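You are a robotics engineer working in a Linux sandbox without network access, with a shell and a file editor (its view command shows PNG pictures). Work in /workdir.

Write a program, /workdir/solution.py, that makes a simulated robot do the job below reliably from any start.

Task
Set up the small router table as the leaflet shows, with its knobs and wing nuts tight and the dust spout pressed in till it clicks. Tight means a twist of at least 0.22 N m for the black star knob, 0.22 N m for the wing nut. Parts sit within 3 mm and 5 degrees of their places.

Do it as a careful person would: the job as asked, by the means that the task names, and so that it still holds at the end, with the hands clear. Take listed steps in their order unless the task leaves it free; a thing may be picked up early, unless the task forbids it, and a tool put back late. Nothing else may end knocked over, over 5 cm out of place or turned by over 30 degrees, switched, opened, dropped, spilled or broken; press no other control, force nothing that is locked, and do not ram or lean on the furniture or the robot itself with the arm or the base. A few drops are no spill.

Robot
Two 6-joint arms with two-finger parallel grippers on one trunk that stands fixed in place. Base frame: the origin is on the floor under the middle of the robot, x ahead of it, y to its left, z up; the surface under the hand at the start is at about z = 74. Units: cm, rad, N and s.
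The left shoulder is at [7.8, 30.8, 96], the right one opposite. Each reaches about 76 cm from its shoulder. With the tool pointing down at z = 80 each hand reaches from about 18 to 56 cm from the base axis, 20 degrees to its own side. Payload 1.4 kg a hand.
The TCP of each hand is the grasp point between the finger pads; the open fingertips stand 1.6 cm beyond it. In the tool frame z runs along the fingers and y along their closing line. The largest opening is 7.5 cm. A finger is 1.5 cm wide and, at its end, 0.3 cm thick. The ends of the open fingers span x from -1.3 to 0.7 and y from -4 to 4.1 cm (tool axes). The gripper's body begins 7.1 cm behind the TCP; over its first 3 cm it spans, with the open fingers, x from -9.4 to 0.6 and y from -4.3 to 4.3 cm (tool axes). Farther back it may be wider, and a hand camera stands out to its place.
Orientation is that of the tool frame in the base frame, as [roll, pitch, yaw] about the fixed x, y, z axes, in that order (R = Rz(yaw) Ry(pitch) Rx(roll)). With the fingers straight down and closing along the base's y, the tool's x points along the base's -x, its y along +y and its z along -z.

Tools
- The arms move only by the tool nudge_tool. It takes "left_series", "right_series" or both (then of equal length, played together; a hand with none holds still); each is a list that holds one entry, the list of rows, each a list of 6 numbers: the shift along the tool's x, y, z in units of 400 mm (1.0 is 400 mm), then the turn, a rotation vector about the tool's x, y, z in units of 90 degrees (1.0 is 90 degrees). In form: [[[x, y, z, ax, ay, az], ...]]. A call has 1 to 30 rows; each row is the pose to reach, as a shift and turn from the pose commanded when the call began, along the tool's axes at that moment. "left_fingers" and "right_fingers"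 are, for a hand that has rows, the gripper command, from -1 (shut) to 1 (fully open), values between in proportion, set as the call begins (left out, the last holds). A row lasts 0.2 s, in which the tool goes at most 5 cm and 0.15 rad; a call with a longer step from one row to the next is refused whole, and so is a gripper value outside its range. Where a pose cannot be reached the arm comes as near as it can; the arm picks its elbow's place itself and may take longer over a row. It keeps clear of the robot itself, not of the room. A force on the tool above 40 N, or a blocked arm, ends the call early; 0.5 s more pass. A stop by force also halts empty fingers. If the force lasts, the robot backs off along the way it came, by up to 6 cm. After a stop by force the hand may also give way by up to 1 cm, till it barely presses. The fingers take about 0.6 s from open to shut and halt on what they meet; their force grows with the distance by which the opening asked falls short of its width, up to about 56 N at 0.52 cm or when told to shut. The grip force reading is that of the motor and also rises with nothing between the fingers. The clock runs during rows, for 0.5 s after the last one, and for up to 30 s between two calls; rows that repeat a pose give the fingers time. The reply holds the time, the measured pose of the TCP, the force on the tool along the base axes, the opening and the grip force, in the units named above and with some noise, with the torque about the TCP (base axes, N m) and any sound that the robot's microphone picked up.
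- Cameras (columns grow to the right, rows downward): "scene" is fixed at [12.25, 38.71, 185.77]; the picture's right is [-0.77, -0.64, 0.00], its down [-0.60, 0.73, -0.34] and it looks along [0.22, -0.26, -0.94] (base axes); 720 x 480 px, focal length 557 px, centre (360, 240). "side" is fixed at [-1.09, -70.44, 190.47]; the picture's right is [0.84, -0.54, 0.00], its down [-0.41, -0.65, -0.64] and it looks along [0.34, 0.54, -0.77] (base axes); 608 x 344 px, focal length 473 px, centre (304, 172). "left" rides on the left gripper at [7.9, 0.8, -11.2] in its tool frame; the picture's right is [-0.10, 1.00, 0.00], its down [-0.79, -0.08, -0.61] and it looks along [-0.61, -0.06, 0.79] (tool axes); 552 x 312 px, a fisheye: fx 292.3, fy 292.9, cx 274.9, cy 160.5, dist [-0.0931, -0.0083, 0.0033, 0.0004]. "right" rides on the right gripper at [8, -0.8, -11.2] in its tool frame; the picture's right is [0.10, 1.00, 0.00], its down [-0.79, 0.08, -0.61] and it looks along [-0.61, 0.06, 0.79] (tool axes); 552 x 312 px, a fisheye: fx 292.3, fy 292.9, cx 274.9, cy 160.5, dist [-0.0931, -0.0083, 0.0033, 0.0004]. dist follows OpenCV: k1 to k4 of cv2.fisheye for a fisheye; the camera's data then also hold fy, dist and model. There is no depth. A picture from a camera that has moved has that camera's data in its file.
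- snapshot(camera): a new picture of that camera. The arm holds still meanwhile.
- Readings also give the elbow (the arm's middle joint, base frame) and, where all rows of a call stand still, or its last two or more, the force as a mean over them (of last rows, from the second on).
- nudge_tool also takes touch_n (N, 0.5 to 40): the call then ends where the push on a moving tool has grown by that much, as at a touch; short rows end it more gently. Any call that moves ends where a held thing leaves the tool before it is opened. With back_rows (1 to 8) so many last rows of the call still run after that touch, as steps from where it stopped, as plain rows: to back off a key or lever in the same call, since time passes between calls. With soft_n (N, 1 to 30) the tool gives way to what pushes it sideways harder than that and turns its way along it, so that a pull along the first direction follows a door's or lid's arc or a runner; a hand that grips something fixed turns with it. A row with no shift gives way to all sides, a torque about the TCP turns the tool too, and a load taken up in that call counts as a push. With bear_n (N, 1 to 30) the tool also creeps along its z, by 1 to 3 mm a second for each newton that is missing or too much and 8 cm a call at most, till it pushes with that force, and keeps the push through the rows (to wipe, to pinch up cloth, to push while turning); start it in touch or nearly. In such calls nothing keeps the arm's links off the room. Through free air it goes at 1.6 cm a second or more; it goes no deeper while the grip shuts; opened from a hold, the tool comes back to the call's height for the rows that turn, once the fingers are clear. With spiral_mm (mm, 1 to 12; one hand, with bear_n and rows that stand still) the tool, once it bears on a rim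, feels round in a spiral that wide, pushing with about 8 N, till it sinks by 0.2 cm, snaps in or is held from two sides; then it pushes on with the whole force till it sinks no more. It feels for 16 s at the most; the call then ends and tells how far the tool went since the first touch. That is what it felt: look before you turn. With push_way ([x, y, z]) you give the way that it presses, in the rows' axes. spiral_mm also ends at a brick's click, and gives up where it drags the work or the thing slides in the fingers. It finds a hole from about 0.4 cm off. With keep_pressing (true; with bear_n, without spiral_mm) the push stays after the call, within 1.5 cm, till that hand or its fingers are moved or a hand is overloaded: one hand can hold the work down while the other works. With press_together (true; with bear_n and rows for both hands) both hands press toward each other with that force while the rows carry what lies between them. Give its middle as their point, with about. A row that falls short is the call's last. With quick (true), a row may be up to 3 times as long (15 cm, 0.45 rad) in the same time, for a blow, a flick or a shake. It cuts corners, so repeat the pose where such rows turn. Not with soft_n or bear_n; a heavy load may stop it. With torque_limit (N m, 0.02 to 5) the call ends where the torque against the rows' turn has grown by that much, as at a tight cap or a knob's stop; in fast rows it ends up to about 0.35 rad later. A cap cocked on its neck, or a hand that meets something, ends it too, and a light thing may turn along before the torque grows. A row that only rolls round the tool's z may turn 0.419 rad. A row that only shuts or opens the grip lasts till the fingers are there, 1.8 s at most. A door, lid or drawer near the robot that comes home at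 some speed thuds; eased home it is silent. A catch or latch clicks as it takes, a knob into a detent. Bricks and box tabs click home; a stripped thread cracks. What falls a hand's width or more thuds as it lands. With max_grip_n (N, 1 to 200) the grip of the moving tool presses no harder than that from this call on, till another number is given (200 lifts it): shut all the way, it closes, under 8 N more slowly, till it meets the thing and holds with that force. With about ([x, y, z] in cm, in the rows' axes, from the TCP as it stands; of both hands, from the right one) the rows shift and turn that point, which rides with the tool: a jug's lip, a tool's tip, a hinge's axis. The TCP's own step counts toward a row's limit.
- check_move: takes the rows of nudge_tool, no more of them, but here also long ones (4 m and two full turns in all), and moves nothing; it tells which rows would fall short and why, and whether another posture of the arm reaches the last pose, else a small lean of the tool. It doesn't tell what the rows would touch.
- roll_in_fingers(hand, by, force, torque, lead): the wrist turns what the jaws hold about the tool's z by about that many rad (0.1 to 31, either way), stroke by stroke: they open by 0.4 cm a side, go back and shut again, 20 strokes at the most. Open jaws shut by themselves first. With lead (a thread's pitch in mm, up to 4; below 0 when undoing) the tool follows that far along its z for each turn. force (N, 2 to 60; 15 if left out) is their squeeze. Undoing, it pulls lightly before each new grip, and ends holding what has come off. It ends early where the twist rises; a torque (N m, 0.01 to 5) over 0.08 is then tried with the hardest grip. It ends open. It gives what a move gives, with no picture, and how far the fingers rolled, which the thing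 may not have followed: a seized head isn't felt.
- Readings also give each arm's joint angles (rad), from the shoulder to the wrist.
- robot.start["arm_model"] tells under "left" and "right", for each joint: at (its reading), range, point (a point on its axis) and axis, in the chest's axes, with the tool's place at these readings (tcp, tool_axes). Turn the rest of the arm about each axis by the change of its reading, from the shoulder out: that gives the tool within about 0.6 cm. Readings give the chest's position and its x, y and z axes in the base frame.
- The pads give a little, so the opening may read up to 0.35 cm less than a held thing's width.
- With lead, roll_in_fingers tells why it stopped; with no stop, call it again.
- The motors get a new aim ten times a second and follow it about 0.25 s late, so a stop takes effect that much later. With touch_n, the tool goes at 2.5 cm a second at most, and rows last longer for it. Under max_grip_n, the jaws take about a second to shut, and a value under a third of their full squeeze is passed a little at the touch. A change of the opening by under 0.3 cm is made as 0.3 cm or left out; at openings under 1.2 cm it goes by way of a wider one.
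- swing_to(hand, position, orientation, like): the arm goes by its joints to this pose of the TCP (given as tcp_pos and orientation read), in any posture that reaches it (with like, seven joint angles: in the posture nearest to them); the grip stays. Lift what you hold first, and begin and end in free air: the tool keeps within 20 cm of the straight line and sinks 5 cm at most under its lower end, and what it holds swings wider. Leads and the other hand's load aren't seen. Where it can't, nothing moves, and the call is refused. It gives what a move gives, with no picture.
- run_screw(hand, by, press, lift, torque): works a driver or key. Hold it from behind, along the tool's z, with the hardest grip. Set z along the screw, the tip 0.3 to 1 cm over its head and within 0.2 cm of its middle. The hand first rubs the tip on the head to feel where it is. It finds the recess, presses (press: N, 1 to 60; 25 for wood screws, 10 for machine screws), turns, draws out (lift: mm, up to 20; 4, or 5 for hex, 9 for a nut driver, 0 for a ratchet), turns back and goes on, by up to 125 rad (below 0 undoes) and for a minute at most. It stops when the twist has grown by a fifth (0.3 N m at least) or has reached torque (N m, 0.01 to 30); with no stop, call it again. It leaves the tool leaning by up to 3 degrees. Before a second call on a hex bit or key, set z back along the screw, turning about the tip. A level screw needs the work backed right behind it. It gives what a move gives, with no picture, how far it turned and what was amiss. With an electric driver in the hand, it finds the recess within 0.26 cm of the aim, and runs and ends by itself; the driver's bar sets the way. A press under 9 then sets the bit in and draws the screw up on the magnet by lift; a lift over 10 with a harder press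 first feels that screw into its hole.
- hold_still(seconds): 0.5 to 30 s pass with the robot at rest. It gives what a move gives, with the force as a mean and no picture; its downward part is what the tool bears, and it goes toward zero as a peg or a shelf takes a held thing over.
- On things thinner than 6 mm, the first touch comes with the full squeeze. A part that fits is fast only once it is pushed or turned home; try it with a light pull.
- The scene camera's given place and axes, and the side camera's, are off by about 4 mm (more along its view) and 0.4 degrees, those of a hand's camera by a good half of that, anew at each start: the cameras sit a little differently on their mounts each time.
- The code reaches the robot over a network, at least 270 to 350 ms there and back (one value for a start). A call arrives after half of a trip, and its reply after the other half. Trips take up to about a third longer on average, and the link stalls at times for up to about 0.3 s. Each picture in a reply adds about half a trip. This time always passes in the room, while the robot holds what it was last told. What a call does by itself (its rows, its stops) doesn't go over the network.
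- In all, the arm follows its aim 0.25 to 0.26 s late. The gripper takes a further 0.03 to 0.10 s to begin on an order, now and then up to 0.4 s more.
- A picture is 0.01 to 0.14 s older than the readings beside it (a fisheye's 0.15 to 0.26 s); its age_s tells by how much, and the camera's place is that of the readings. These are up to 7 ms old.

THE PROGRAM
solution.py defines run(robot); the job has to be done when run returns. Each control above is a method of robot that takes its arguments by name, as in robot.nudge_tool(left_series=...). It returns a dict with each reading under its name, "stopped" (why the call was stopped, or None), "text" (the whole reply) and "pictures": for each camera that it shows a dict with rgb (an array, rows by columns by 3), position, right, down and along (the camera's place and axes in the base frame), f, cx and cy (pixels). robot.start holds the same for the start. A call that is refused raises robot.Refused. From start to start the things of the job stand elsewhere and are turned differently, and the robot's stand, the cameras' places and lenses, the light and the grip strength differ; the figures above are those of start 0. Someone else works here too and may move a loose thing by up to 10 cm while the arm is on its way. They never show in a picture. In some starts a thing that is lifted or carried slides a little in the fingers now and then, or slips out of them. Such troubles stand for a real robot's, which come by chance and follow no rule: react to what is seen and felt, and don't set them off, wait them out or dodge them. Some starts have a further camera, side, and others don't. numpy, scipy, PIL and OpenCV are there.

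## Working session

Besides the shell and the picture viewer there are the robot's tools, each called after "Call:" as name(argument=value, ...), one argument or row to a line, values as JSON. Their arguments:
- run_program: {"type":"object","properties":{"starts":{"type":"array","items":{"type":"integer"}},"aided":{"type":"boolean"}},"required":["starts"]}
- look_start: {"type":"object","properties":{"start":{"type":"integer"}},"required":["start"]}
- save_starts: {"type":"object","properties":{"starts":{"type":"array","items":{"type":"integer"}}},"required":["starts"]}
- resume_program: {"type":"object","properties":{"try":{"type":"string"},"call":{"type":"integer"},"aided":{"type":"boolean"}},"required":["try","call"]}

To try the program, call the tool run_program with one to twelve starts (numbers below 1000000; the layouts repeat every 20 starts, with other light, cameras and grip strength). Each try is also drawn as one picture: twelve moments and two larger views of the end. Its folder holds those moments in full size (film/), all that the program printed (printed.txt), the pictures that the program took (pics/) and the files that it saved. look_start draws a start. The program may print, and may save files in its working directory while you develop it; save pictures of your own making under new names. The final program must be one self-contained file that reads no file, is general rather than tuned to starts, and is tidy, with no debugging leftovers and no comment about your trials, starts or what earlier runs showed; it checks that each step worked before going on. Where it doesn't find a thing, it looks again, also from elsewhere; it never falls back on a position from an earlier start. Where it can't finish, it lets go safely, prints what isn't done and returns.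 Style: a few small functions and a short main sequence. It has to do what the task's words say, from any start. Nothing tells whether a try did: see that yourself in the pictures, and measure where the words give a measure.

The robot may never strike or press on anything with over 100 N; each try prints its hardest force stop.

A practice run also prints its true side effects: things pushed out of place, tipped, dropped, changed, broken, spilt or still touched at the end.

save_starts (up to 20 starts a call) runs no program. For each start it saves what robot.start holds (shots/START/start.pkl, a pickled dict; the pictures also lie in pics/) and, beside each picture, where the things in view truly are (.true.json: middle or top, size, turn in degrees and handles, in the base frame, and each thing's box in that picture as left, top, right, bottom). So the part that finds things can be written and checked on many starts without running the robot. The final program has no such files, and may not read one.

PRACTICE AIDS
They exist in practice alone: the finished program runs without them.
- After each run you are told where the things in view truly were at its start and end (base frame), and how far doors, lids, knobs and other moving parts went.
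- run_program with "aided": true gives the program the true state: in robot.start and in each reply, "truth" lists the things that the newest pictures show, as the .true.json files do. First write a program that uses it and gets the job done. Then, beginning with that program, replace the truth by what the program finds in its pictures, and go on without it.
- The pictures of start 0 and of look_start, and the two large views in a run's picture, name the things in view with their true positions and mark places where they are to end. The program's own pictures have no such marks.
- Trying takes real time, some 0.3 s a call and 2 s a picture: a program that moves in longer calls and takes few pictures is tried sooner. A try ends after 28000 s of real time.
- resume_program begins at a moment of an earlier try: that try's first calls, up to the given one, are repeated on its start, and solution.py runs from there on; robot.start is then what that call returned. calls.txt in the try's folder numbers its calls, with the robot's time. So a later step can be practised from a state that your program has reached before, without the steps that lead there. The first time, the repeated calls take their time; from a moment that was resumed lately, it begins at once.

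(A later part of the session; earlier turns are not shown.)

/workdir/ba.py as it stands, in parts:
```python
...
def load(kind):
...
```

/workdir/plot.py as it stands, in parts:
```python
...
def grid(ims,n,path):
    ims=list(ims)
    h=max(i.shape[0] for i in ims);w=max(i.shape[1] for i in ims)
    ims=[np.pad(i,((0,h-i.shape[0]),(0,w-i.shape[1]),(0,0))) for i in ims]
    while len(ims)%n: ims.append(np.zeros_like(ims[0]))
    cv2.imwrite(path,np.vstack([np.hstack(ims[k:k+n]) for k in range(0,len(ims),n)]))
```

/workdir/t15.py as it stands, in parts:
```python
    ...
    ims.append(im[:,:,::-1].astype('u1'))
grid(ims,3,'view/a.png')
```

```bash
cd /workdir; cat src/f_plan.py src/h_job.py
```

```text
# ---------------------------------------------------------------- the parts, and how to take them where

class Kind:
    """How a part can lie, its turns that change nothing, where to grip it and how far it slides home."""

    def __init__(self, grips, travel, symmetry=1, rests=(np.eye(4),), weight=0):
        self.grips, self.travel, self.rests, self.weight = grips, travel, rests, weight
        self.spins = turn(Z, np.arange(symmetry) * 2 * pi / symmetry)


# A grip is its middle (x, y, z), the direction in which the fingers close, its width and how poor it is.
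KINDS = dict(
    fence=Kind([(0, -.8, 2.5, 0, 6, 0), (0, -4, 3.6, pi / 2, 1.4, .3), (-5, -4, 3.6, pi / 2, 1.4, 2), (5, -4, 3.6, pi / 2, 1.4, 2)], 2.6, weight=2.5),
    washer=Kind([(0, 0, .4, 0, 2.4, 0)], 1.4, 24),
    knob=Kind([(0, 0, 1.8, 0, 3.6, 0)], .6, 6),
    spout=Kind([(0, 0, 3.2, pi / 2, 3.4, 0)], 1.2, 24, (np.eye(4), turn(Y, 1.65))),
    riser=Kind([(0, 0, .6, pi / 2, 3.6, 0)], 3, 2),
    featherboard=Kind([(0, 0, .6, pi / 2, 5.6, 0)], 1.8),
    nut=Kind([(0, 0, 1.6, 0, 3.6, 0)], .6, 2, (np.eye(4), turn(X, pi / 2))),
    guard=Kind([(0, 1.3, 2.7, pi / 2, 1.4, 0)], 1.2, 1, (turn(X, .37),)),
    block=Kind([(0, 0, 2.5, 0, 2.8, 0), (0, 0, 2.5, pi / 2, 4.8, .1)], 1.2, 2, (np.eye(4), turn(Y, pi / 2))))
LEAD = 1.8  # how much wider than a grip the fingers open


class Thing:
    def __init__(self, name, T):
        self.name, self.T, self.body, self.kind = name, T, SHAPES[name], KINDS.get(name)

    def floor(self, T):
        """The height of its lowest point at pose T."""
        return at(T, np.vstack(self.body.corners))[..., 2].min(-1)

    def on_bench(self, T):
        return shift(z=BENCH - self.floor(T)) @ T


def clearances(arm, q, balls, things):
    """For each posture, the least gap from the arm and its balls to the things, and that to the bench."""
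    _, elbow, wrist, hand = (arm.base() @ T for T in links(q + arm.error[:6]))
    points = np.concatenate([at(hand, balls[:, :3]), at(wrist, [[0, 0, 0]]), at(elbow, [[0, 0, 11], [0, 0, 18]])], 1)
    radii = np.tile(np.r_[balls[:, 3], 4, 4, 4], len(q))
    gaps = np.min([thing.body.gaps(at(inv(thing.T), points.reshape(-1, 3)), radii) for thing in things], 0)
    return gaps.reshape(len(q), -1).min(1), (points[..., 2].ravel() - radii).reshape(len(q), -1).min(1) - BENCH


def strain(q):
    """How awkward postures are: near the joints' ends or near full stretch."""
    room = np.minimum(q - LOW, HIGH - q)
    return np.where(room.min(-1) < .025, np.inf, (60 * (.12 - room).clip(0) ** 2).sum(-1) + 4 * (.75 - q[..., 2]).clip(0) ** 2)


def grasps(part):
    """The hand's poses in the part's frame, with their widths and costs."""
    found = []
    for *middle, way, width, cost in part.kind.grips:
        for flip in (0, pi)[:1 + (len(part.kind.spins) == 1)]:
            G = shift(*middle) @ turn(Z, way - pi / 2 + flip) @ DOWN @ turn(Y, np.arange(-24, 24) * pi / 24) @ shift(.25, 0, -.9)
            balls = gripper_balls(width + .6)
            gaps = part.body.gaps(at(G, balls[:, :3]).reshape(-1, 3), np.tile(balls[:, 3], len(G)))
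            found += [(g, width, cost) for g in G[gaps.reshape(len(G), -1).min(1) > 0]]
    return [np.array(column) for column in zip(*found)]


def hands_at(part, T, G):
    """The hand's poses for grasps G of the part at T, raised till the fingertips clear what it rests on."""
    hands = T @ G
    tips = at(hands, [[-1.2, 0, 1.6], [.7, 0, 1.6]])[..., 2].min(-1)
    return shift(z=(part.floor(T) + .12 - tips).clip(0)) @ hands


def grasp_costs(arm, part, poses, things, rise=0):
    """The cost of each grasp, by pose, by spin of the part and by grasp. With rise, the part must come down so far."""
    G, widths, poor = grasps(part)
    poses = poses[:, None] @ part.kind.spins
    up = np.einsum('psi,gij->psgj', poses[..., 2, :3], G[:, :3, :3])
    costs = np.full(up.shape[:3], np.inf)
    p, s, g = np.nonzero((up[..., 2] < -.45) & (abs(up[..., 1]) < .4))
    hands, up = hands_at(part, poses[p, s], G[g]), up[p, s, g]
    q = arm.solve(hands)
    cost = strain(q) + poor[g] + np.arccos(-up[:, 2].clip(-1, 1)) ** 2 * (12 if rise else 1) + 3 * up[:, 1] ** 2
    if rise:
        cost += strain(arm.solve(shift(z=rise) @ hands))
    for width in set(widths):
        chosen = np.isfinite(cost) & (widths[g] == width)
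        if chosen.any():
            gap, bench = clearances(arm, q[chosen], gripper_balls(min(width + LEAD * .7, 7.5)), things)
            cost[chosen] += np.where((gap < 0) | (bench < -.45), np.inf, (1 - gap).clip(0) ** 2 + 3 * (-bench).clip(0))
    costs[p, s, g] = cost
    return costs


def stages(part, things, spots):
    """Free poses on the bench where the part may be put down and taken again."""
    lying = [turn(Z, yaw) @ rest for rest in part.kind.rests
             for yaw in np.arange(0, 6.2 / (len(part.kind.spins) if rest[2, 2] == 1 else 1), pi / 6)]
    poses = part.on_bench(np.array([shift(*spot) @ T for spot in spots for T in lying]))
    points = at(poses, part.body.edges[::7, :3]).reshape(-1, 3)
    gaps = np.min([thing.body.gaps(at(inv(thing.T), points), np.zeros(len(points))) for thing in things], 0)
    return poses[gaps.reshape(len(poses), -1).min(1) > 1.5]


def first_leg(arms, part, goal, things, spots):
    """The cheapest way to the goal, by the bench if need be. Gives the first arm, its grasp and where it goes to."""
    poses = np.array([part.T, *stages(part, things, spots), goal])
    costs = np.array([np.concatenate([grasp_costs(arm, part, poses[:-1], things),
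                                      grasp_costs(arm, part, poses[-1:], things, part.kind.travel + 1)]) for arm in arms])
    costs[1:, -1] = np.inf
    best, left = costs.min(2), np.r_[np.full(len(poses) - 1, np.inf), 0]
    for _ in range(3):
        onward = best + left[:, None] + 1.5
        left = np.minimum(left, (best + onward[:, 1:].min(1, keepdims=True)).min((0, 2)))
    total = best[:, :1] + onward[:, 1:]
    a, stage, g = np.unravel_index(total.argmin(), total.shape)
    log('plan', part.name, len(poses), 'cost', total.min().round(2), arms[a].name, 'first', best[a, 0, g].round(2), 'to', 'goal' if stage == len(poses) - 2 else poses[stage + 1][:2, 3], best[a, stage + 1, g].round(2), 'lean', np.degrees(np.arccos(-(part.T @ part.kind.spins[costs[a, 0, :, g].argmin()] @ grasps(part)[0][g])[2, 2])).round())  #dev
    if np.isinf(total.min()):
        return None
    take, put = part.kind.spins[costs[a, [0, stage + 1], :, g].argmin(1)]
    G, widths, _ = grasps(part)
    return arms[a], take @ G[g], widths[g], poses[stage + 1] @ put @ inv(take), stage == len(poses) - 2


def travel(arm, T, things, **options):
    """Takes the hand to T on a short way that keeps it, and what it holds, clear of the things."""
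    start, end, rng = arm.angles(), arm.solve(T), np.random.default_rng(0)
    balls = gripper_balls(arm.width)
    if arm.held:
        outline = at(arm.held.T, arm.held.body.edges[::9, :3])
        balls = np.vstack([balls, np.c_[outline, np.full(len(outline), .2)]])
    t = np.linspace(0, 1, 16)[:, None]
    vias = np.array([start, end]) + (np.array([[1, -1]]).T * (end - start)) * rng.uniform(0, .4, (120, 1, 1))
    vias[1:, :, 1:4] += rng.uniform(0, 1, (119, 2, 1)) * ([.2, 1.3, 1.1] - vias[1:, :, 1:4]) + rng.normal(0, .1, (119, 2, 3))
    weights = np.c_[(1 - t) ** 3, 3 * t * (1 - t) ** 2, 3 * t * t * (1 - t), t ** 3]
    knots = np.concatenate([np.tile(start, (120, 1, 1)), vias.clip(LOW + .05, HIGH - .05), np.tile(end, (120, 1, 1))], 1)
    paths = weights @ knots
    gaps = np.minimum(*clearances(arm, paths.reshape(-1, 6), balls, things)).reshape(120, -1)
    lengths = norm(np.diff(paths, axis=1) * [45, 45, 35, 25, 25, 25], axis=2).sum(1)
    best = (lengths + 15 * ((3.5 - gaps).clip(0) ** 2).sum(1) + 300 * (.8 - gaps).clip(0).sum(1)).argmin()
    log('travel', arm.name, T[:3, 3], 'len', lengths[best].round(), 'gap', gaps[best].min().round(1), gaps[best][2:-2].min().round(1))  #dev
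    if gaps[best].min() < min(0, gaps[best, 0] - .2) or np.isinf(strain(end)):
        raise Trouble(f'no free way for the {arm.name} arm')
    t = eased(lengths[best] / 4.5)[:, None]
    arm.follow(np.c_[(1 - t) ** 3, 3 * t * (1 - t) ** 2, 3 * t * t * (1 - t), t ** 3] @ knots[best], **options)


def viewpoint(arm, point, things, roll=0, lean=0, distance=8):
    """A pose of the hand from which its camera sees the point well, as near as may be to the one asked for."""
    rolls, leans, far = (grid.ravel() for grid in np.meshgrid(np.arange(-4, 5) * .4, np.arange(-1, 7) * .18, distance + np.arange(8) * 3))
    bearing = np.arctan2(*(point - arm.foot[:3, 3])[1::-1])
    hands = shift(*point) @ turn(Z, bearing) @ turn(Y, -leans) @ DOWN @ turn(Z, rolls) @ shift(.3 * far, 0, -far)
    q, eyes = arm.solve(hands), (hands @ arm.mount)[:, :3, 3]
    cost = strain(q) + (rolls - roll) ** 2 + (leans - lean) ** 2 + far / 15
    cost += (3 - np.minimum(*clearances(arm, q, gripper_balls(7.5), things))).clip(0) ** 2 * 3
    for thing in things:
        cost += 5 * thing.body.hides(at(inv(thing.T), point + Z * .5), at(inv(thing.T), eyes), .1)
    return hands[cost.argmin()]


# ---------------------------------------------------------------- handling the parts

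class Shop:
    """The arms and all that is known to be about."""

    def __init__(self, robot):
        self.robot, self.arms = robot, [Arm(robot, 'left'), Arm(robot, 'right')]
        self.things = [Thing('trunk', np.eye(4))]
        self.table, self.spots = None, []

    def others(self, *these):
        return [thing for thing in self.things if thing not in these]

    def cover(self, thing):
        """What may hide the thing in a picture."""
        held = [(arm.held.body, arm.hand() @ arm.held.T) for arm in self.arms if arm.held and arm.held is not thing]
        return held + [(other.body, other.T) for other in self.others(thing) if other.name != 'trunk']


def level(T, like):
    """T with the height and the slant of another pose."""
    R = T[:3, :3] @ like[:3, :3].T
    U = turn(Z, np.arctan2(R[1, 0] - R[0, 1], R[0, 0] + R[1, 1])) @ like
    U[:2, 3] = T[:2, 3]
    return U


def sight_table(shop, arm, view, loose=.03):
    """Places the table in the view, and learns from it."""
    table, cover = shop.table, shop.cover(shop.table)
    doubt = np.diag(inv(arm.known))[[6, 7, 8, 3, 3, 3]] ** .5
    start = jiggle(view, table.body, table.T, np.r_[[.6] * 3, doubt[3:]], cover) if doubt[3] > .012 else table.T
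    seen, share, trust = refine(view, table.body, start, within(1, 1, 1, .05, .05, .05), cover)
    log('table', arm.name, 'share', round(share, 2), 'sd', np.diag(inv(trust)) ** .5 * [10, 10, 10, 1e3, 1e3, 1e3])  #dev
    if share < .55:
        return None
    seen = arm.learn(view, seen, trust, table.T, [loose, loose, .01, 0, 0, loose / 20])
    return seen


def calibrate(shop, arm):
    """Looks at the table in several postures."""
    middle = shop.table.T[:3, 3]
    near = middle + unit(arm.foot[:3, 3] - middle) * [4, 4, 0]
    for roll, lean, distance in ((0, 0, 10), (1.2, 0, 8), (1.2, .5, 8), (0, .55, 6), (-1.2, .5, 8), (-1.2, 0, 8)):
        travel(arm, viewpoint(arm, near, shop.things, roll, lean, distance), shop.things)
        sight_table(shop, arm, arm.look())


def park(shop, arm):
    q = np.array([np.sign(arm.foot[1, 3]) * .35, .1, 1.55, 1.4, 0, 0])
    if abs(arm.angles() - q).max() > .2:
        travel(arm, arm.base() @ links(q + arm.error[:6])[3], shop.things)


def sight_part(shop, arm, part):
    """Looks at a part on the bench from where the hand is. Tells whether it was there."""
    view, cover = arm.look(), shop.cover(part)
    start = jiggle(view, part.body, part.T, [.4, .4, .15, .002, .002, .002], cover)
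    seen, share, trust = refine(view, part.body, start, within(.5, .5, .3, .01, .01, .15), cover)
    log('part', part.name, 'share', round(share, 2), 'moved', between(part.T, seen) * [10, 10, 10, 57, 57, 57], 'truth', off(part.name, seen))  #dev
    shot('part', view, part, seen)  #dev
    if share < .3:
        return False
    part.T = arm.learn(view, seen, trust, part.on_bench(level(seen, part.T)), [9, 9, .15, .05, .05, 9])
    return True


def sight_held(shop, arm, view):
    """Places the held part in the hand. Tells whether it is there."""
    part, hand = arm.held, arm.hand()
    axes = np.kron(np.eye(2), hand[:3, :3])
    seen, share, _ = refine(view, part.body, hand @ part.T, axes @ within(.25, .15, .2, .012, .06, .012) @ axes.T, prior=hand @ part.gripped)
    log('held', part.name, 'share', round(share, 2), 'moved', between(part.T, inv(hand) @ seen) * [10, 10, 10, 57, 57, 57], 'truth', off(part.name, seen))  #dev
    shot('held', view, part, seen)  #dev
    part.T = inv(hand) @ seen
    return share > .25


def pick(shop, arm, part, G, width):
    """Takes the part from the bench with grasp G."""
    for back in (5, 2.5):
        above = hands_at(part, part.T, G) @ shift(z=-back)
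        if back == 5:
            travel(arm, above, shop.things, opening=width + LEAD)
        else:
            arm.line(above)
        if not sight_part(shop, arm, part):
            raise Trouble(f'the {part.name} is not where it was')
    arm.line(hands_at(part, part.T, G), 1)
    arm.grip(0)
    log('grip', part.name, arm.width, arm.reply[arm.name + '_gripper_force'])  #dev
    if abs(arm.width - width) > .6:
        arm.grip(width + LEAD)
        arm.line(arm.hand() @ shift(z=-4))
        raise Trouble(f'the fingers missed the {part.name}')
    off_grip = between(inv(G), inv(arm.hand()) @ part.T @ np.eye(4))
    aimed = inv(arm.hand()) @ part.T @ G
    part.gripped = part.T = shift(aimed[0, 3], 0, aimed[2, 3]) @ turn(Y, between(np.eye(4), aimed)[4]) @ inv(G)
    shop.things.remove(part)
    arm.held, arm.load = part, np.r_[0, 0, part.kind.weight, 0, 0, 0]
    arm.line(shift(z=2) @ arm.hand() @ shift(z=-2.5), 1.5)
    if not sight_held(shop, arm, arm.look()):
        raise Trouble(f'the {part.name} is not in the hand')


def release(shop, arm):
    part = arm.held
    part.T, arm.held, arm.load = arm.hand() @ part.T, None, np.zeros(6)
    arm.grip(arm.width + 1.3)
    arm.line(arm.hand() @ shift(z=-4.5), 1.5)
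    return part


def put(shop, arm, T):
    """Sets the held part down on the bench."""
    part = arm.held
    down = hands_at(part, T, inv(part.T))
    travel(arm, shift(z=1.5) @ down @ shift(z=-2), shop.things)
    arm.line(shift(z=.6) @ down, 1.5)
    arm.line(shift(z=-.15) @ down, .5)
    shop.things.append(release(shop, arm))
    part.T = level(part.T, T)
    if not sight_part(shop, arm, part):
        raise Trouble(f'the {part.name} is not where it was put')


def bring(shop, part, place):
    """Gets the part into the left hand, fit to go to its place on the table. Gives that place, as it is turned."""
    for _ in range(5):
        leg = first_leg(shop.arms, part, shop.table.T @ place, shop.others(part), shop.spots)
        if leg is None:
            raise Trouble(f'no hand can take the {part.name}')
        arm, G, width, target, last = leg
        park(shop, shop.arms[arm.name == 'left'])
        pick(shop, arm, part, G, width)
        if last:
            return inv(shop.table.T) @ target
        put(shop, arm, target)
    raise Trouble(f'the {part.name} did not get to the table')


def hover(shop, arm, place, height):
    """Brings the held part so high above its place. Gives the hand's pose with the part in place."""
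    part, table = arm.held, shop.table.T
    travel(arm, shift(z=height + .7) @ table @ place @ inv(part.T), shop.things)
    for _ in range(2):
        view = arm.look()
        seen = sight_table(shop, arm, view, .1)
        shot('table', view, shop.table, seen)  #dev
        table = table if seen is None else seen
        if not sight_held(shop, arm, view):
            raise Trouble(f'the {part.name} slipped out')
        home = table @ place @ inv(part.T)
        arm.line(shift(z=height) @ home, 1)
    return home


FENCE = shift(0, 5.25, 0)
STEPS = [('fence', FENCE), ('washer', shift(11, 7.15, 1.2)), ('washer', shift(-11, 7.15, 1.2)),
         ('knob', shift(11, 7.15, 2)), ('knob', shift(-11, 7.15, 2)), ('spout', FENCE @ shift(0, -.1, 2.4)),
         ('riser', shift(0, -7.68, 0)), ('featherboard', shift(0, -6.48, 1.2)),
         ('nut', shift(3.5, -7.68, 2.4)), ('nut', shift(-3.5, -7.68, 2.4)),
         ('guard', FENCE @ shift(0, -5.3, 3.6)), ('block', shift(-12.5, -3.2, -1.2))]
```

```bash
cd /workdir; cat dev_head.py; echo ------; cat main.py; echo ------; cat e1.py; echo -----; cat e2.py; echo -----; cat build.py; echo -----; cat lib.py; echo -----; cat plot.py; echo ----; cat t13.py; echo ----; cat t8.py
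```

```text
import pickle,traceback,base64,zlib,time
np.set_printoptions(precision=2,suppress=True,linewidth=200)
class DEV: out=open('log.txt','w'); calls=0; pics=0; t=0; truth={}; rec=[]; shots=[]; states={}; view=None
def log(*a): print(f'[{DEV.calls} {DEV.t:.0f}]',*a,file=DEV.out,flush=True)
def record(a):
    r=a.reply; DEV.rec.append(dict(call=DEV.calls,h=a.name,q=a.q,aim=a.aim,f=r[a.name+'_wrist_force'],m=r[a.name+'_moment'],w=a.width,t=r['time_s']))
    if 'heard' in r['text'] or 'sound' in r['text'] or 'click' in r['text']: log('SOUND',[(k,v) for k,v in r.items() if k!='text' and isinstance(v,str)])
HEIGHT=dict(fence=4.8,riser=1.2,featherboard=1.2,washer=.8,knob=2.6,block=3.6,spout=5.2,guard=3.6,nut=2.2)
def things(tr):
    T={}
    for t in (tr['things'] if isinstance(tr,dict) else tr): T.setdefault(t['name'].split()[-1],[]).append(t)
    return T
def true_pose(kind,t):
    if kind=='table': return shift(*t['centre'][:2],TOP)@turn(Z,np.radians(t['yaw']))
    if kind=='leaflet': return shift(*t['centre'][:2],BENCH)@turn(Z,np.radians(t['yaw']))
    return shift(*t['centre'])@turn(Z,np.radians(t['yaw']))@turn(X if kind in('guard','nut') else Y,np.radians(t['tilt']))@shift(z=-HEIGHT[kind]/2)
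def off(name,T):
    if name not in DEV.truth or name not in HEIGHT: return None
    c=at(T,[0,0,HEIGHT[name]/2]); t=min(DEV.truth[name],key=lambda t:norm(c-t['centre']))
    return f"{(c-t['centre'])*10} tilt {np.degrees(np.arccos(T[2,2].clip(-1,1))):.1f}/{t['tilt']} yaw {np.degrees(np.arctan2(T[1,0],T[0,0])):.1f}/{t['yaw']}"
def shot(tag,view,thing,T):
    DEV.shots.append(dict(tag=tag,call=DEV.calls,name=thing.name,T=T,cam=view.T,free=np.packbits(view.free),truth=DEV.truth,body=thing.body.__dict__ if thing.name=='table' else None))
class Proxy:
    Refused=Exception
    def __init__(s,r): s.r=r; s.start=r.start; s.Refused=r.Refused; DEV.truth=things(r.start.get('truth',[]))
    def __getattr__(s,k):
        def f(**kw):
            DEV.calls+=1; r=getattr(s.r,k)(**kw); DEV.t=r.get('time_s',DEV.t)
            if k=='snapshot': DEV.truth=things(r.get('truth',[]))
            return r
        return f
def freeze(shop,extra=None):
    ar=[{k:v for k,v in a.__dict__.items() if k not in('robot','reply','held')} for a in shop.arms]
    th=lambda t:None if t is None else {k:(v.__dict__ if k=='body' else v) for k,v in t.__dict__.items() if k!='kind' and (k!='body' or t.name=='table')}
    DEV.states[DEV.calls]=pickle.dumps(dict(arms=ar,held=[th(a.held) for a in shop.arms],things=[th(t) for t in shop.things],rest={k:v for k,v in shop.__dict__.items() if k not in('robot','arms','things','table')},extra=extra)); log('STATE',extra if isinstance(extra,(int,str)) else extra and extra[0])
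def thaw(robot,blob):
    S=pickle.loads(blob); shop=Shop.__new__(Shop); shop.robot=robot; shop.__dict__.update(S['rest'])
    def th(d):
        if d is None: return None
        t=Thing(d['name'],d['T']); t.__dict__.update({k:v for k,v in d.items() if k!='body'})
        if 'body' in d: t.body=Body(1); t.body.__dict__.update(d['body'])
        return t
    shop.things=[th(d) for d in S['things']]; shop.table=[t for t in shop.things if t.name=='table'][0]; shop.arms=[]
    for d,h in zip(S['arms'],S['held']):
        a=Arm.__new__(Arm); a.__dict__.update(d); a.robot=robot; a.held=th(h); shop.arms.append(a)
    return shop,S['extra']
def run(robot):
    t0=time.time()
    try: work(Proxy(robot))
    except Exception: log(traceback.format_exc())
    finally: log('END real',round(time.time()-t0),'cpu',round(time.process_time())); pickle.dump(dict(rec=DEV.rec,shots=DEV.shots,states=DEV.states),open('log.pkl','wb'))
def refresh(shop):
    for name,ts in DEV.truth.items():
        if name not in HEIGHT: continue
        mine=[t for t in shop.things if t.name==name]
        c=lambda m:at(m.T,[0,0,HEIGHT[name]/2])
        new=[t for t in ts if t['centre'][2]<80 and min([norm(c(m)-t['centre']) for m in mine]+[9])>1]
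        old=[m for m in mine if min(norm(c(m)-t['centre']) for t in ts)>1]
        for t in new:
            if old: m=min(old,key=lambda m:norm(c(m)-t['centre'])); m.T=true_pose(name,t); log('refresh',name,t['centre'])
def fetch(shop,name,place):
    for _ in range(3):
        part=min([t for t in shop.things if t.name==name],key=lambda t:t.T[0,3])
        try: return part,bring(shop,part,place)
        except Trouble as e: log('TROUBLE',e); shop.robot.snapshot(camera='scene'); refresh(shop)
    raise Trouble('fetch')
def rd(a): return f"F {a.reply[a.name+'_wrist_force']} M {a.reply[a.name+'_moment']} w {a.width} lag {(a.aim-a.q)*1e3}"
def tru(shop,name): 
    shop.robot.snapshot(camera='left'); return [(t['centre'],t['yaw'],t['tilt']) for t in DEV.truth.get(name,[])+DEV.truth.get('table',[]) if t['centre'][2]>79]
------
def seed(robot):
    shop=Shop(robot); tb=DEV.truth['table'][0]['centre']
    st=[k for k,v in LAY.items() if things(v)['table'][0]['centre']==tb][0]; tr=things(LAY[st]); DEV.st=st
    shop.things+=[Thing(k,true_pose(k,t)) for k,ts in tr.items() for t in ts if k in KINDS or k in('table','leaflet')]
    shop.table=[t for t in shop.things if t.name=='table'][0]
    if 'leaflet' not in tr: shop.things.append(Thing('leaflet',shift(64.3+5*np.ceil((tb[0]+24-64.3)/5),tb[1]-1,BENCH)@turn(Z,-pi/2)))
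    shop.spots=[(x,y) for x in (32,38,44,50) for y in range(-18,66,6)]
    return shop
def work(robot):
    shop=seed(robot); L,R=shop.arms
    for a in shop.arms: a.settle()
    park(shop,R); calibrate(shop,L); park(shop,L); calibrate(shop,R)
    for k,(name,place) in enumerate(STEPS):
        freeze(shop,k)
        part=min([t for t in shop.things if t.name==name],key=lambda t:t.T[0,3])
        place=bring(shop,part,place); tr=part.kind.travel
        home=hover(shop,L,place,tr+.5); freeze(shop,('hover',k,place,home))
        ok=False; rng=np.random.default_rng(0)
        for n in range(12):
            d=np.r_[rng.normal(0,.06,2)*(n>2),0]
            L.line(shift(*d)@shift(z=tr+.2)@home,1); L.line(shift(*d)@shift(z=tr-.6)@home,.3)
            e=between(home@part.T,L.hand()@part.T); log('peck',name,n,e*[10,10,10,1e3,1e3,1e3],L.reply['left_wrist_force'])
            if e[2]<tr-.35: ok=True; break
        if not ok or name in('knob',): 
            v=L.look(); sight_held(shop,L,v); return
        L.line(shift(z=-.1)@home,.5); log('seat',between(home@part.T,L.hand()@part.T)*[10,10,10,1e3,1e3,1e3],L.reply['left_wrist_force'])
        release(shop,L); v=L.look(); log('placed',off(name,shop.table.T@place)); shop.table.body=shop.table.body.joined(part.body,place); shot('table',v,shop.table,sight_table(shop,L,v,.1))
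------
def work(robot):
    shop,k=thaw(robot,BLOB); L,R=shop.arms
    name,place=STEPS[k]
    part,place=fetch(shop,name,place); tr=part.kind.travel
    home=hover(shop,L,place,tr+.5); freeze(shop,('hover',k,place,home))
    E=lambda:between(home@part.T,L.hand()@part.T)*[10,10,10,1e3,1e3,1e3]
    log(tru(shop,name),'want',at(shop.table.T@place,[0,0,1.3]))
    for z in (.9,.6,.3,0,-.3,-.6):
        L.line(shift(z=z)@home,.3); log('down',z,E(),rd(L),tru(shop,name))
    L.line(shift(z=.2)@home,.3); log('down',z,E(),rd(L),tru(shop,name))
    freeze(shop,('touch',k,place,home))
    for n in range(3):
        r=robot.roll_in_fingers(hand='left',by=[6,12,30][n],force=20,torque=.3,lead=1.25); L.read(r); log(r['text'][:1500]); log(E(),tru(shop,name))
-----
def work(robot):
    shop,(_,k,place,home,z,a,b)=thaw(robot,BLOB); L,R=shop.arms; part=L.held; name=part.name
    P=home@part.T; G=inv(part.T)
    H=lambda z,a:P@shift(z=z)@turn(Z,-a)@G
    E=lambda:inv(P)@L.hand()@part.T
    A=lambda e:-np.arctan2(e[1,0],e[0,0])
    now=lambda:(lambda e:f"{e[:3,3]*10} a {A(e):.3f}")(E())
    def sweep(z0,z1,a0,a1,push=0,rate=.135,**o):
        t=np.linspace(0,1,int(abs(a1-a0)/rate)+2)[1:]; L.follow(L.solve(H(z0+(z1-z0)*t,a0+(a1-a0)*t)),push=np.r_[0,0,-push,0,0,0],**o)
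    c=b; z=.05; over=0
    for n in range(70):
        if c>.3: L.send([L.q]); L.grip(5.1); sweep(z,z,c,c-pi); c-=pi; L.grip(0); log('regrip')
        d=.06 if n>5 else .11; sweep(z,z,c,c+d); c+=d; lag=(L.aim-L.q)[5]
        log('more',round(c,2),now(),L.reply['left_moment'][2],round(lag*1e3),L.width,tru(shop,name) if lag>.04 else '')
        over+=lag>.05
        if over>8: break
-----
"""build.py main.py [run_dir call]  -> dev solution.py"""
import sys,glob,pickle,base64,zlib,json
src=''.join(open(f).read() for f in sorted(glob.glob('src/*.py')))
out=src.replace('def run(robot)','def final_run(robot)')+'\n'+open('dev_head.py').read()
blob=None;call=0
if len(sys.argv)>2:
    call=int(sys.argv[3]); blob=base64.b64encode(zlib.compress(pickle.load(open(f'runs/{sys.argv[2]}/log.pkl','rb'))['states'][call]))
out+=f'\nBLOB={blob!r}\nBLOB=BLOB and zlib.decompress(base64.b64decode(BLOB)); DEV.calls={call}\n'
LAY={}
for st in range(20):
    T={}
    for f in glob.glob(f'shots/{st}/pics/*.true.json'):
        for t in json.load(open(f))['things']: T[(t['name'],tuple(t['centre']))]={k:t[k] for k in('name','centre','yaw','tilt')}
    LAY[st]=list(T.values())
out+=f'LAY={LAY!r}\n'+open(sys.argv[1]).read()
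open('solution.py','w').write(out); compile(out,'solution.py','exec')
-----
import pickle,json,glob,sys
for _f in sorted(glob.glob('/workdir/src/*.py')): exec(compile(open(_f).read(),_f,'exec'))
from plot import panel,grid
np.set_printoptions(precision=2,suppress=True,linewidth=170)
def things(tr):
    T={}
    for t in (tr['things'] if isinstance(tr,dict) else tr): T.setdefault(t['name'].split()[-1],[]).append(t)
    return T
def overlay(v,items,s=2,crop=None,gamma=1):
    im=cv2.resize((255*(v.rgb[:,:,::-1]/255)**gamma).astype('u1'),None,fx=s,fy=s,interpolation=cv2.INTER_CUBIC)
    m=cv2.resize(v.free.astype("u1"),None,fx=s,fy=s,interpolation=cv2.INTER_NEAREST)
    if crop is None: cv2.drawContours(im,cv2.findContours(m,cv2.RETR_LIST,cv2.CHAIN_APPROX_NONE)[0],-1,(0,200,255),1)
    for i,(b,T) in enumerate(items):
        E=v.edges(b,T,[x for k,x in enumerate(items) if k!=i])
        for u in v.pixel(at(T,E[:,:3])): cv2.circle(im,(int((u[0]+.5)*s*8),int((u[1]+.5)*s*8)),5,[(255,0,255),(255,255,0),(255,0,0),(0,0,255)][i%4],-1,cv2.LINE_AA,3)
    if crop is not None:
        c,r=crop; u=v.pixel(np.array(c,float)); im=cv2.getRectSubPix(im,(int(2*r*s),int(2*r*s)),(float(u[0]*s),float(u[1]*s)))
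    return im
HEIGHT=dict(fence=4.8,riser=1.2,featherboard=1.2,washer=.8,knob=2.6,block=3.6,spout=5.2,guard=3.6,nut=2.2)
def true_pose(kind,t):
    if kind=='table': return shift(*t['centre'][:2],TOP)@turn(Z,np.radians(t['yaw']))
    return shift(*t['centre'])@turn(Z,np.radians(t['yaw']))@turn(X if kind in('guard','nut') else Y,np.radians(t['tilt']))@shift(z=-HEIGHT[kind]/2)
def log(*a): print(*a)
def record(a): pass
def all_truth(st):
    T={}
    for f in glob.glob(f'/workdir/shots/{st}/pics/*.true.json'):
        for t in json.load(open(f))['things']: T[(t['name'],tuple(t['centre']))]=t
    return things(list(T.values()))
-----
import cv2,numpy as np
def panel(series,title='',size=(420,300),xl=None,yl=None,line=False):
    im=np.full((size[1],size[0],3),255,np.uint8)
    X=np.concatenate([np.ravel(s[0]) for s in series]);Y=np.concatenate([np.ravel(s[1]) for s in series])
    xl=xl or (X.min()-1e-9,X.max()+1e-9); yl=yl or (Y.min()-1e-9,Y.max()+1e-9)
    f=lambda x,y:(int(40+(x-xl[0])/(xl[1]-xl[0])*(size[0]-50)),int(size[1]-20-(y-yl[0])/(yl[1]-yl[0])*(size[1]-40)))
    for t in np.linspace(0,1,5):
        y=yl[0]+t*(yl[1]-yl[0]); x=xl[0]+t*(xl[1]-xl[0])
        cv2.line(im,f(xl[0],y),f(xl[1],y),(220,)*3); cv2.putText(im,f'{y:.3g}',(0,f(x,y)[1]),0,.35,(0,0,0))
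        cv2.line(im,f(x,yl[0]),f(x,yl[1]),(220,)*3); cv2.putText(im,f'{x:.3g}',(f(x,y)[0]-12,size[1]-5),0,.35,(0,0,0))
    C=[(200,0,0),(0,0,220),(0,150,0),(0,150,200),(150,0,150),(150,150,0),(0,0,0),(120,120,120)]
    for i,s in enumerate(series):
        P=[f(x,y) for x,y in zip(np.ravel(s[0]),np.ravel(s[1])) if np.isfinite(y)]
        for p in P: cv2.circle(im,p,2,C[i%8],-1)
        if line and P: cv2.polylines(im,[np.array(P)],False,C[i%8])
    cv2.putText(im,title,(45,12),0,.45,(0,0,0)); return im
def grid(ims,n,path):
    ims=list(ims)
    h=max(i.shape[0] for i in ims);w=max(i.shape[1] for i in ims)
    ims=[np.pad(i,((0,h-i.shape[0]),(0,w-i.shape[1]),(0,0))) for i in ims]
    while len(ims)%n: ims.append(np.zeros_like(ims[0]))
    cv2.imwrite(path,np.vstack([np.hstack(ims[k:k+n]) for k in range(0,len(ims),n)]))
----
from lib import *
import collections
def sil(v,body,T):
    m=np.zeros(v.free.shape,'u1')
    for c in body.corners: cv2.fillConvexPoly(m,cv2.convexHull((v.pixel(at(T,c))*8).astype('i4')),1,8,3)
    return m
def bench(v):
    r,g,b=v.rgb.transpose(2,0,1); m=(g>1.15*r)&(g>1.08*b)&(g>35)&v.free
    return np.median(v.rgb[m],0),m
out=collections.defaultdict(list); cams={}
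for st in range(20):
    S=pickle.load(open(f'shots/{st}/start.pkl','rb')); tr=all_truth(st)
    for c in ('scene','side'):
        if c not in S['pictures']: continue
        v=View(S['pictures'][c]); Tt=true_pose('table',tr['table'][0])
        # align the camera on all parts
        whole=Body(1)
        for n in ('fence','table','featherboard','riser','washer','block','guard','knob'):
            for t in tr[n]: whole=whole.joined(SHAPES[n],inv(Tt)@true_pose(n,t))
        T=jiggle(v,whole,Tt,np.array([.4,.4,.6,.007,.007,.007])); T,share,_=refine(v,whole,T,within(1,1,1,.01,.01,.01))
        v.T=Tt@inv(T)@v.T; cams[st,c]=v.T; B,m=bench(v)
        print(st,c,round(share,2),between(Tt,T)*[1,1,1,1e3,1e3,1e3],B.round(),np.median(v.rgb[sil(v,SHAPES['table'],Tt)>0],0).round())
        F=np.log(v.rgb+8)-np.log(B+8)
        for n,ts in tr.items():
            if n not in HEIGHT and n!='table': continue
            for t in ts:
                s=sil(v,SHAPES[n],true_pose(n,t))
                if n!='nut': s=cv2.erode(s,np.ones((3,3)))
                if s.sum()>5: out[n].append(F[s>0])
        out['bench'].append(F[m][::50])
pickle.dump((dict(out),cams),open('colours.pkl','wb'))
----
exec(open('lib.py').read())
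import types,time
FENCE=shift(0,5.25,0)
STEPS=[('fence',FENCE),('washer',shift(11,7.15,1.2)),('washer',shift(-11,7.15,1.2)),('knob',shift(11,7.15,2)),('knob',shift(-11,7.15,2)),('spout',FENCE@shift(0,-.1,2.4)),('riser',shift(0,-7.68,0)),('featherboard',shift(0,-6.48,1.2)),('nut',shift(3.5,-7.68,2.4)),('nut',shift(-3.5,-7.68,2.4)),('guard',FENCE@shift(0,-5.3,3.6)),('block',shift(-12.5,-3.2,-1.2))]
for st in map(int,sys.argv[1:]):
    S=pickle.load(open(f'shots/{st}/start.pkl','rb')); tr=all_truth(st)
    arms=[Arm(types.SimpleNamespace(start=S),h) for h in ('left','right')]
    W=[Thing(k,true_pose(k,t)) for k,ts in tr.items() for t in ts if k in KINDS or k=='table']
    table=[t for t in W if t.name=='table'][0]
    W+=[Thing('leaflet',shift(64.3+5*np.ceil((table.T[0,3]+24-64.3)/5),table.T[1,3]-1,BENCH)@turn(Z,-pi/2)),Thing('trunk',np.eye(4))]
    table.T[0,3]=min(table.T[0,3],41)
    spots=[(x,y) for x in (32,38,44,50) for y in range(-18,66,6)]
    print('== start',st)
    for name,goal in STEPS:
        part=[t for t in W if t.name==name][0]; rest=[t for t in W if t is not part]
        for leg in range(4):
            t0=time.time(); r=first_leg(arms,part,table.T@goal,rest,spots)
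            if r is None or r[4]: break
            part.T=r[3]
        W=rest; table.body=table.body.joined(part.body,goal)
    print(time.time()-t0)
```

```bash
cd /workdir; ls shots/0 shots/0/pics shots/3/pics; python3 -c "
import json
d=json.load(open('shots/0/pics/000_scene.true.json'))
print(json.dumps(d)[:3000])
"; ls runs; nproc; python3 -c "import cv2,scipy,numpy;print(cv2.__version__,scipy.__version__,numpy.__version__)"
```

```text
shots/0:
pics
start.pkl

shots/0/pics:
000_left.json
000_left.png
000_left.true.json
000_right.json
000_right.png
000_right.true.json
000_scene.json
000_scene.png
000_scene.true.json
000_side.json
000_side.png
000_side.true.json

shots/3/pics:
000_left.json
000_left.png
000_left.true.json
000_right.json
000_right.png
000_right.true.json
000_scene.json
000_scene.png
000_scene.true.json
000_side.json
000_side.png
000_side.true.json
{"time_s": 0.0, "things": [{"name": "small router table", "centre": [46.2, 12.2, 79.6], "size": [32.0, 22.0, 11.2], "yaw": -87.0, "tilt": 0, "foot_top_z": [74.0, 85.2], "box": [219, 133, 403, 316]}, {"name": "router fence", "centre": [43.1, 36.5, 76.4], "size": [30.0, 9.4, 4.8], "yaw": 0.0, "tilt": 0, "foot_top_z": [74.0, 78.8], "box": [178, 258, 307, 395]}, {"name": "orange bit guard", "centre": [55.1, -30.9, 75.3], "size": [7.0, 4.0, 3.6], "yaw": 141.0, "tilt": 21, "foot_top_z": [72.9, 77.7], "box": [397, 56, 419, 90]}, {"name": "red stop block", "centre": [37.9, -12.8, 75.8], "size": [2.8, 4.8, 3.6], "yaw": -45.0, "tilt": 0, "foot_top_z": [74.0, 77.6], "box": [407, 159, 431, 177]}, {"name": "wooden riser", "centre": [34.7, 46.5, 74.6], "size": [11.0, 3.6, 1.2], "yaw": -21.0, "tilt": 0, "foot_top_z": [74.0, 75.2], "box": [238, 394, 265, 426]}, {"name": "yellow featherboard", "centre": [51.5, 57.8, 74.6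], "size": [11.0, 5.6, 1.2], "yaw": 5.0, "tilt": 0, "foot_top_z": [74.0, 75.2], "box": [112, 357, 172, 413]}, {"name": "thick white washer", "centre": [44.6, -14.5, 74.4], "size": [2.4, 2.3, 0.8], "yaw": -84.0, "tilt": 0, "foot_top_z": [74.0, 74.8], "box": [393, 144, 404, 155]}, {"name": "thick white washer", "centre": [69.5, -16.1, 74.4], "size": [2.4, 2.3, 0.8], "yaw": -118.0, "tilt": 0, "foot_top_z": [74.0, 74.8], "box": [316, 80, 325, 90]}, {"name": "black dust spout", "centre": [61.8, 51.1, 75.9], "size": [4.0, 4.0, 5.2], "yaw": 178.0, "tilt": 94, "foot_top_z": [73.7, 78.1], "box": [113, 309, 133, 333]}, {"name": "black star knob", "centre": [37.5, -27.7, 75.3], "size": [3.6, 4.2, 2.6], "yaw": 117.0, "tilt": 0, "foot_top_z": [74.0, 76.6], "box": [450, 115, 469, 133]}, {"name": "wing nut", "centre": [37.4, -19.2, 74.7], "size": [3.6, 1.4, 2.2], "yaw": 59.0, "tilt": 90, "foot_top_z": [74.0, 75.4], "box": [428, 146, 444, 158]}, {"name": "black star knob", "centre": [45.5, -31.2, 75.3], "size": [3.6, 4.2, 2.6], "yaw": -180.0, "tilt": 0, "foot_top_z": [74.0, 76.6], "box": [431, 86, 450, 103]}, {"name": "wing nut", "centre": [30.5, -14.4, 74.7], "size": [3.6, 1.4, 2.2], "yaw": 149.0, "tilt": 90, "foot_top_z": [74.0, 75.4], "box": [442, 179, 455, 194]}]}
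002_start2
003_start2
004_start1
004_start4
004_start8
005_start1
006_start1
006_start3
006_start7
006_start9
007_start0
007_start3
007_start4
007_start5
008_start10
008_start11
008_start17
008_start19
008_start8
009_start1
009_start18
009_start2
010_start1
011_start1
012_start1
013_start1
014_start1
015_start1
016_start1
017_start1
018_start1
019_start1
020_start1
2
4.12.0 1.16.1 2.3.5
```

View /workdir/shots/0/pics/000_scene.png

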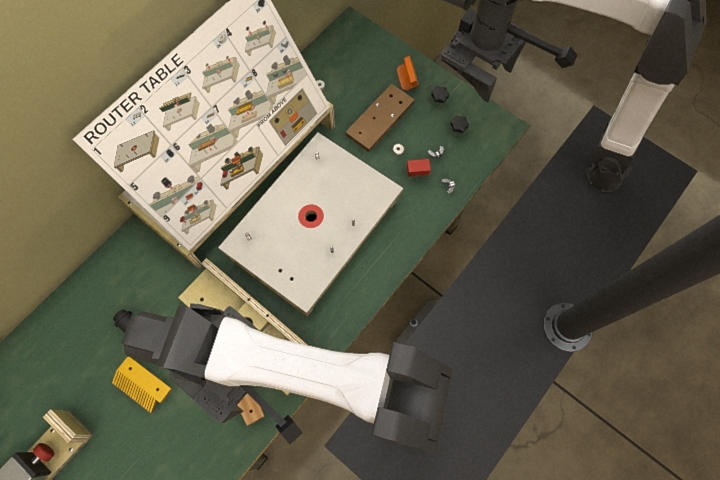

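```bash
cd /workdir; cat > t16.py <<'E'
from lib import *
ims=[]
for st in range(20):
    S=pickle.load(open(f'shots/{st}/start.pkl','rb'))
    ims.append(cv2.resize(S['pictures']['scene']['rgb'][:,:,::-1],(400,267),interpolation=cv2.INTER_AREA)); cv2.putText(ims[-1],f"{st} {S['pictures']['scene']['rgb'].shape[:2]} {'side' in S['pictures']}",(5,15),0,.5,(0,0,255))
grid(ims,4,'view/a.png')
E
python3 t16.py
```

```text
(no output)
```

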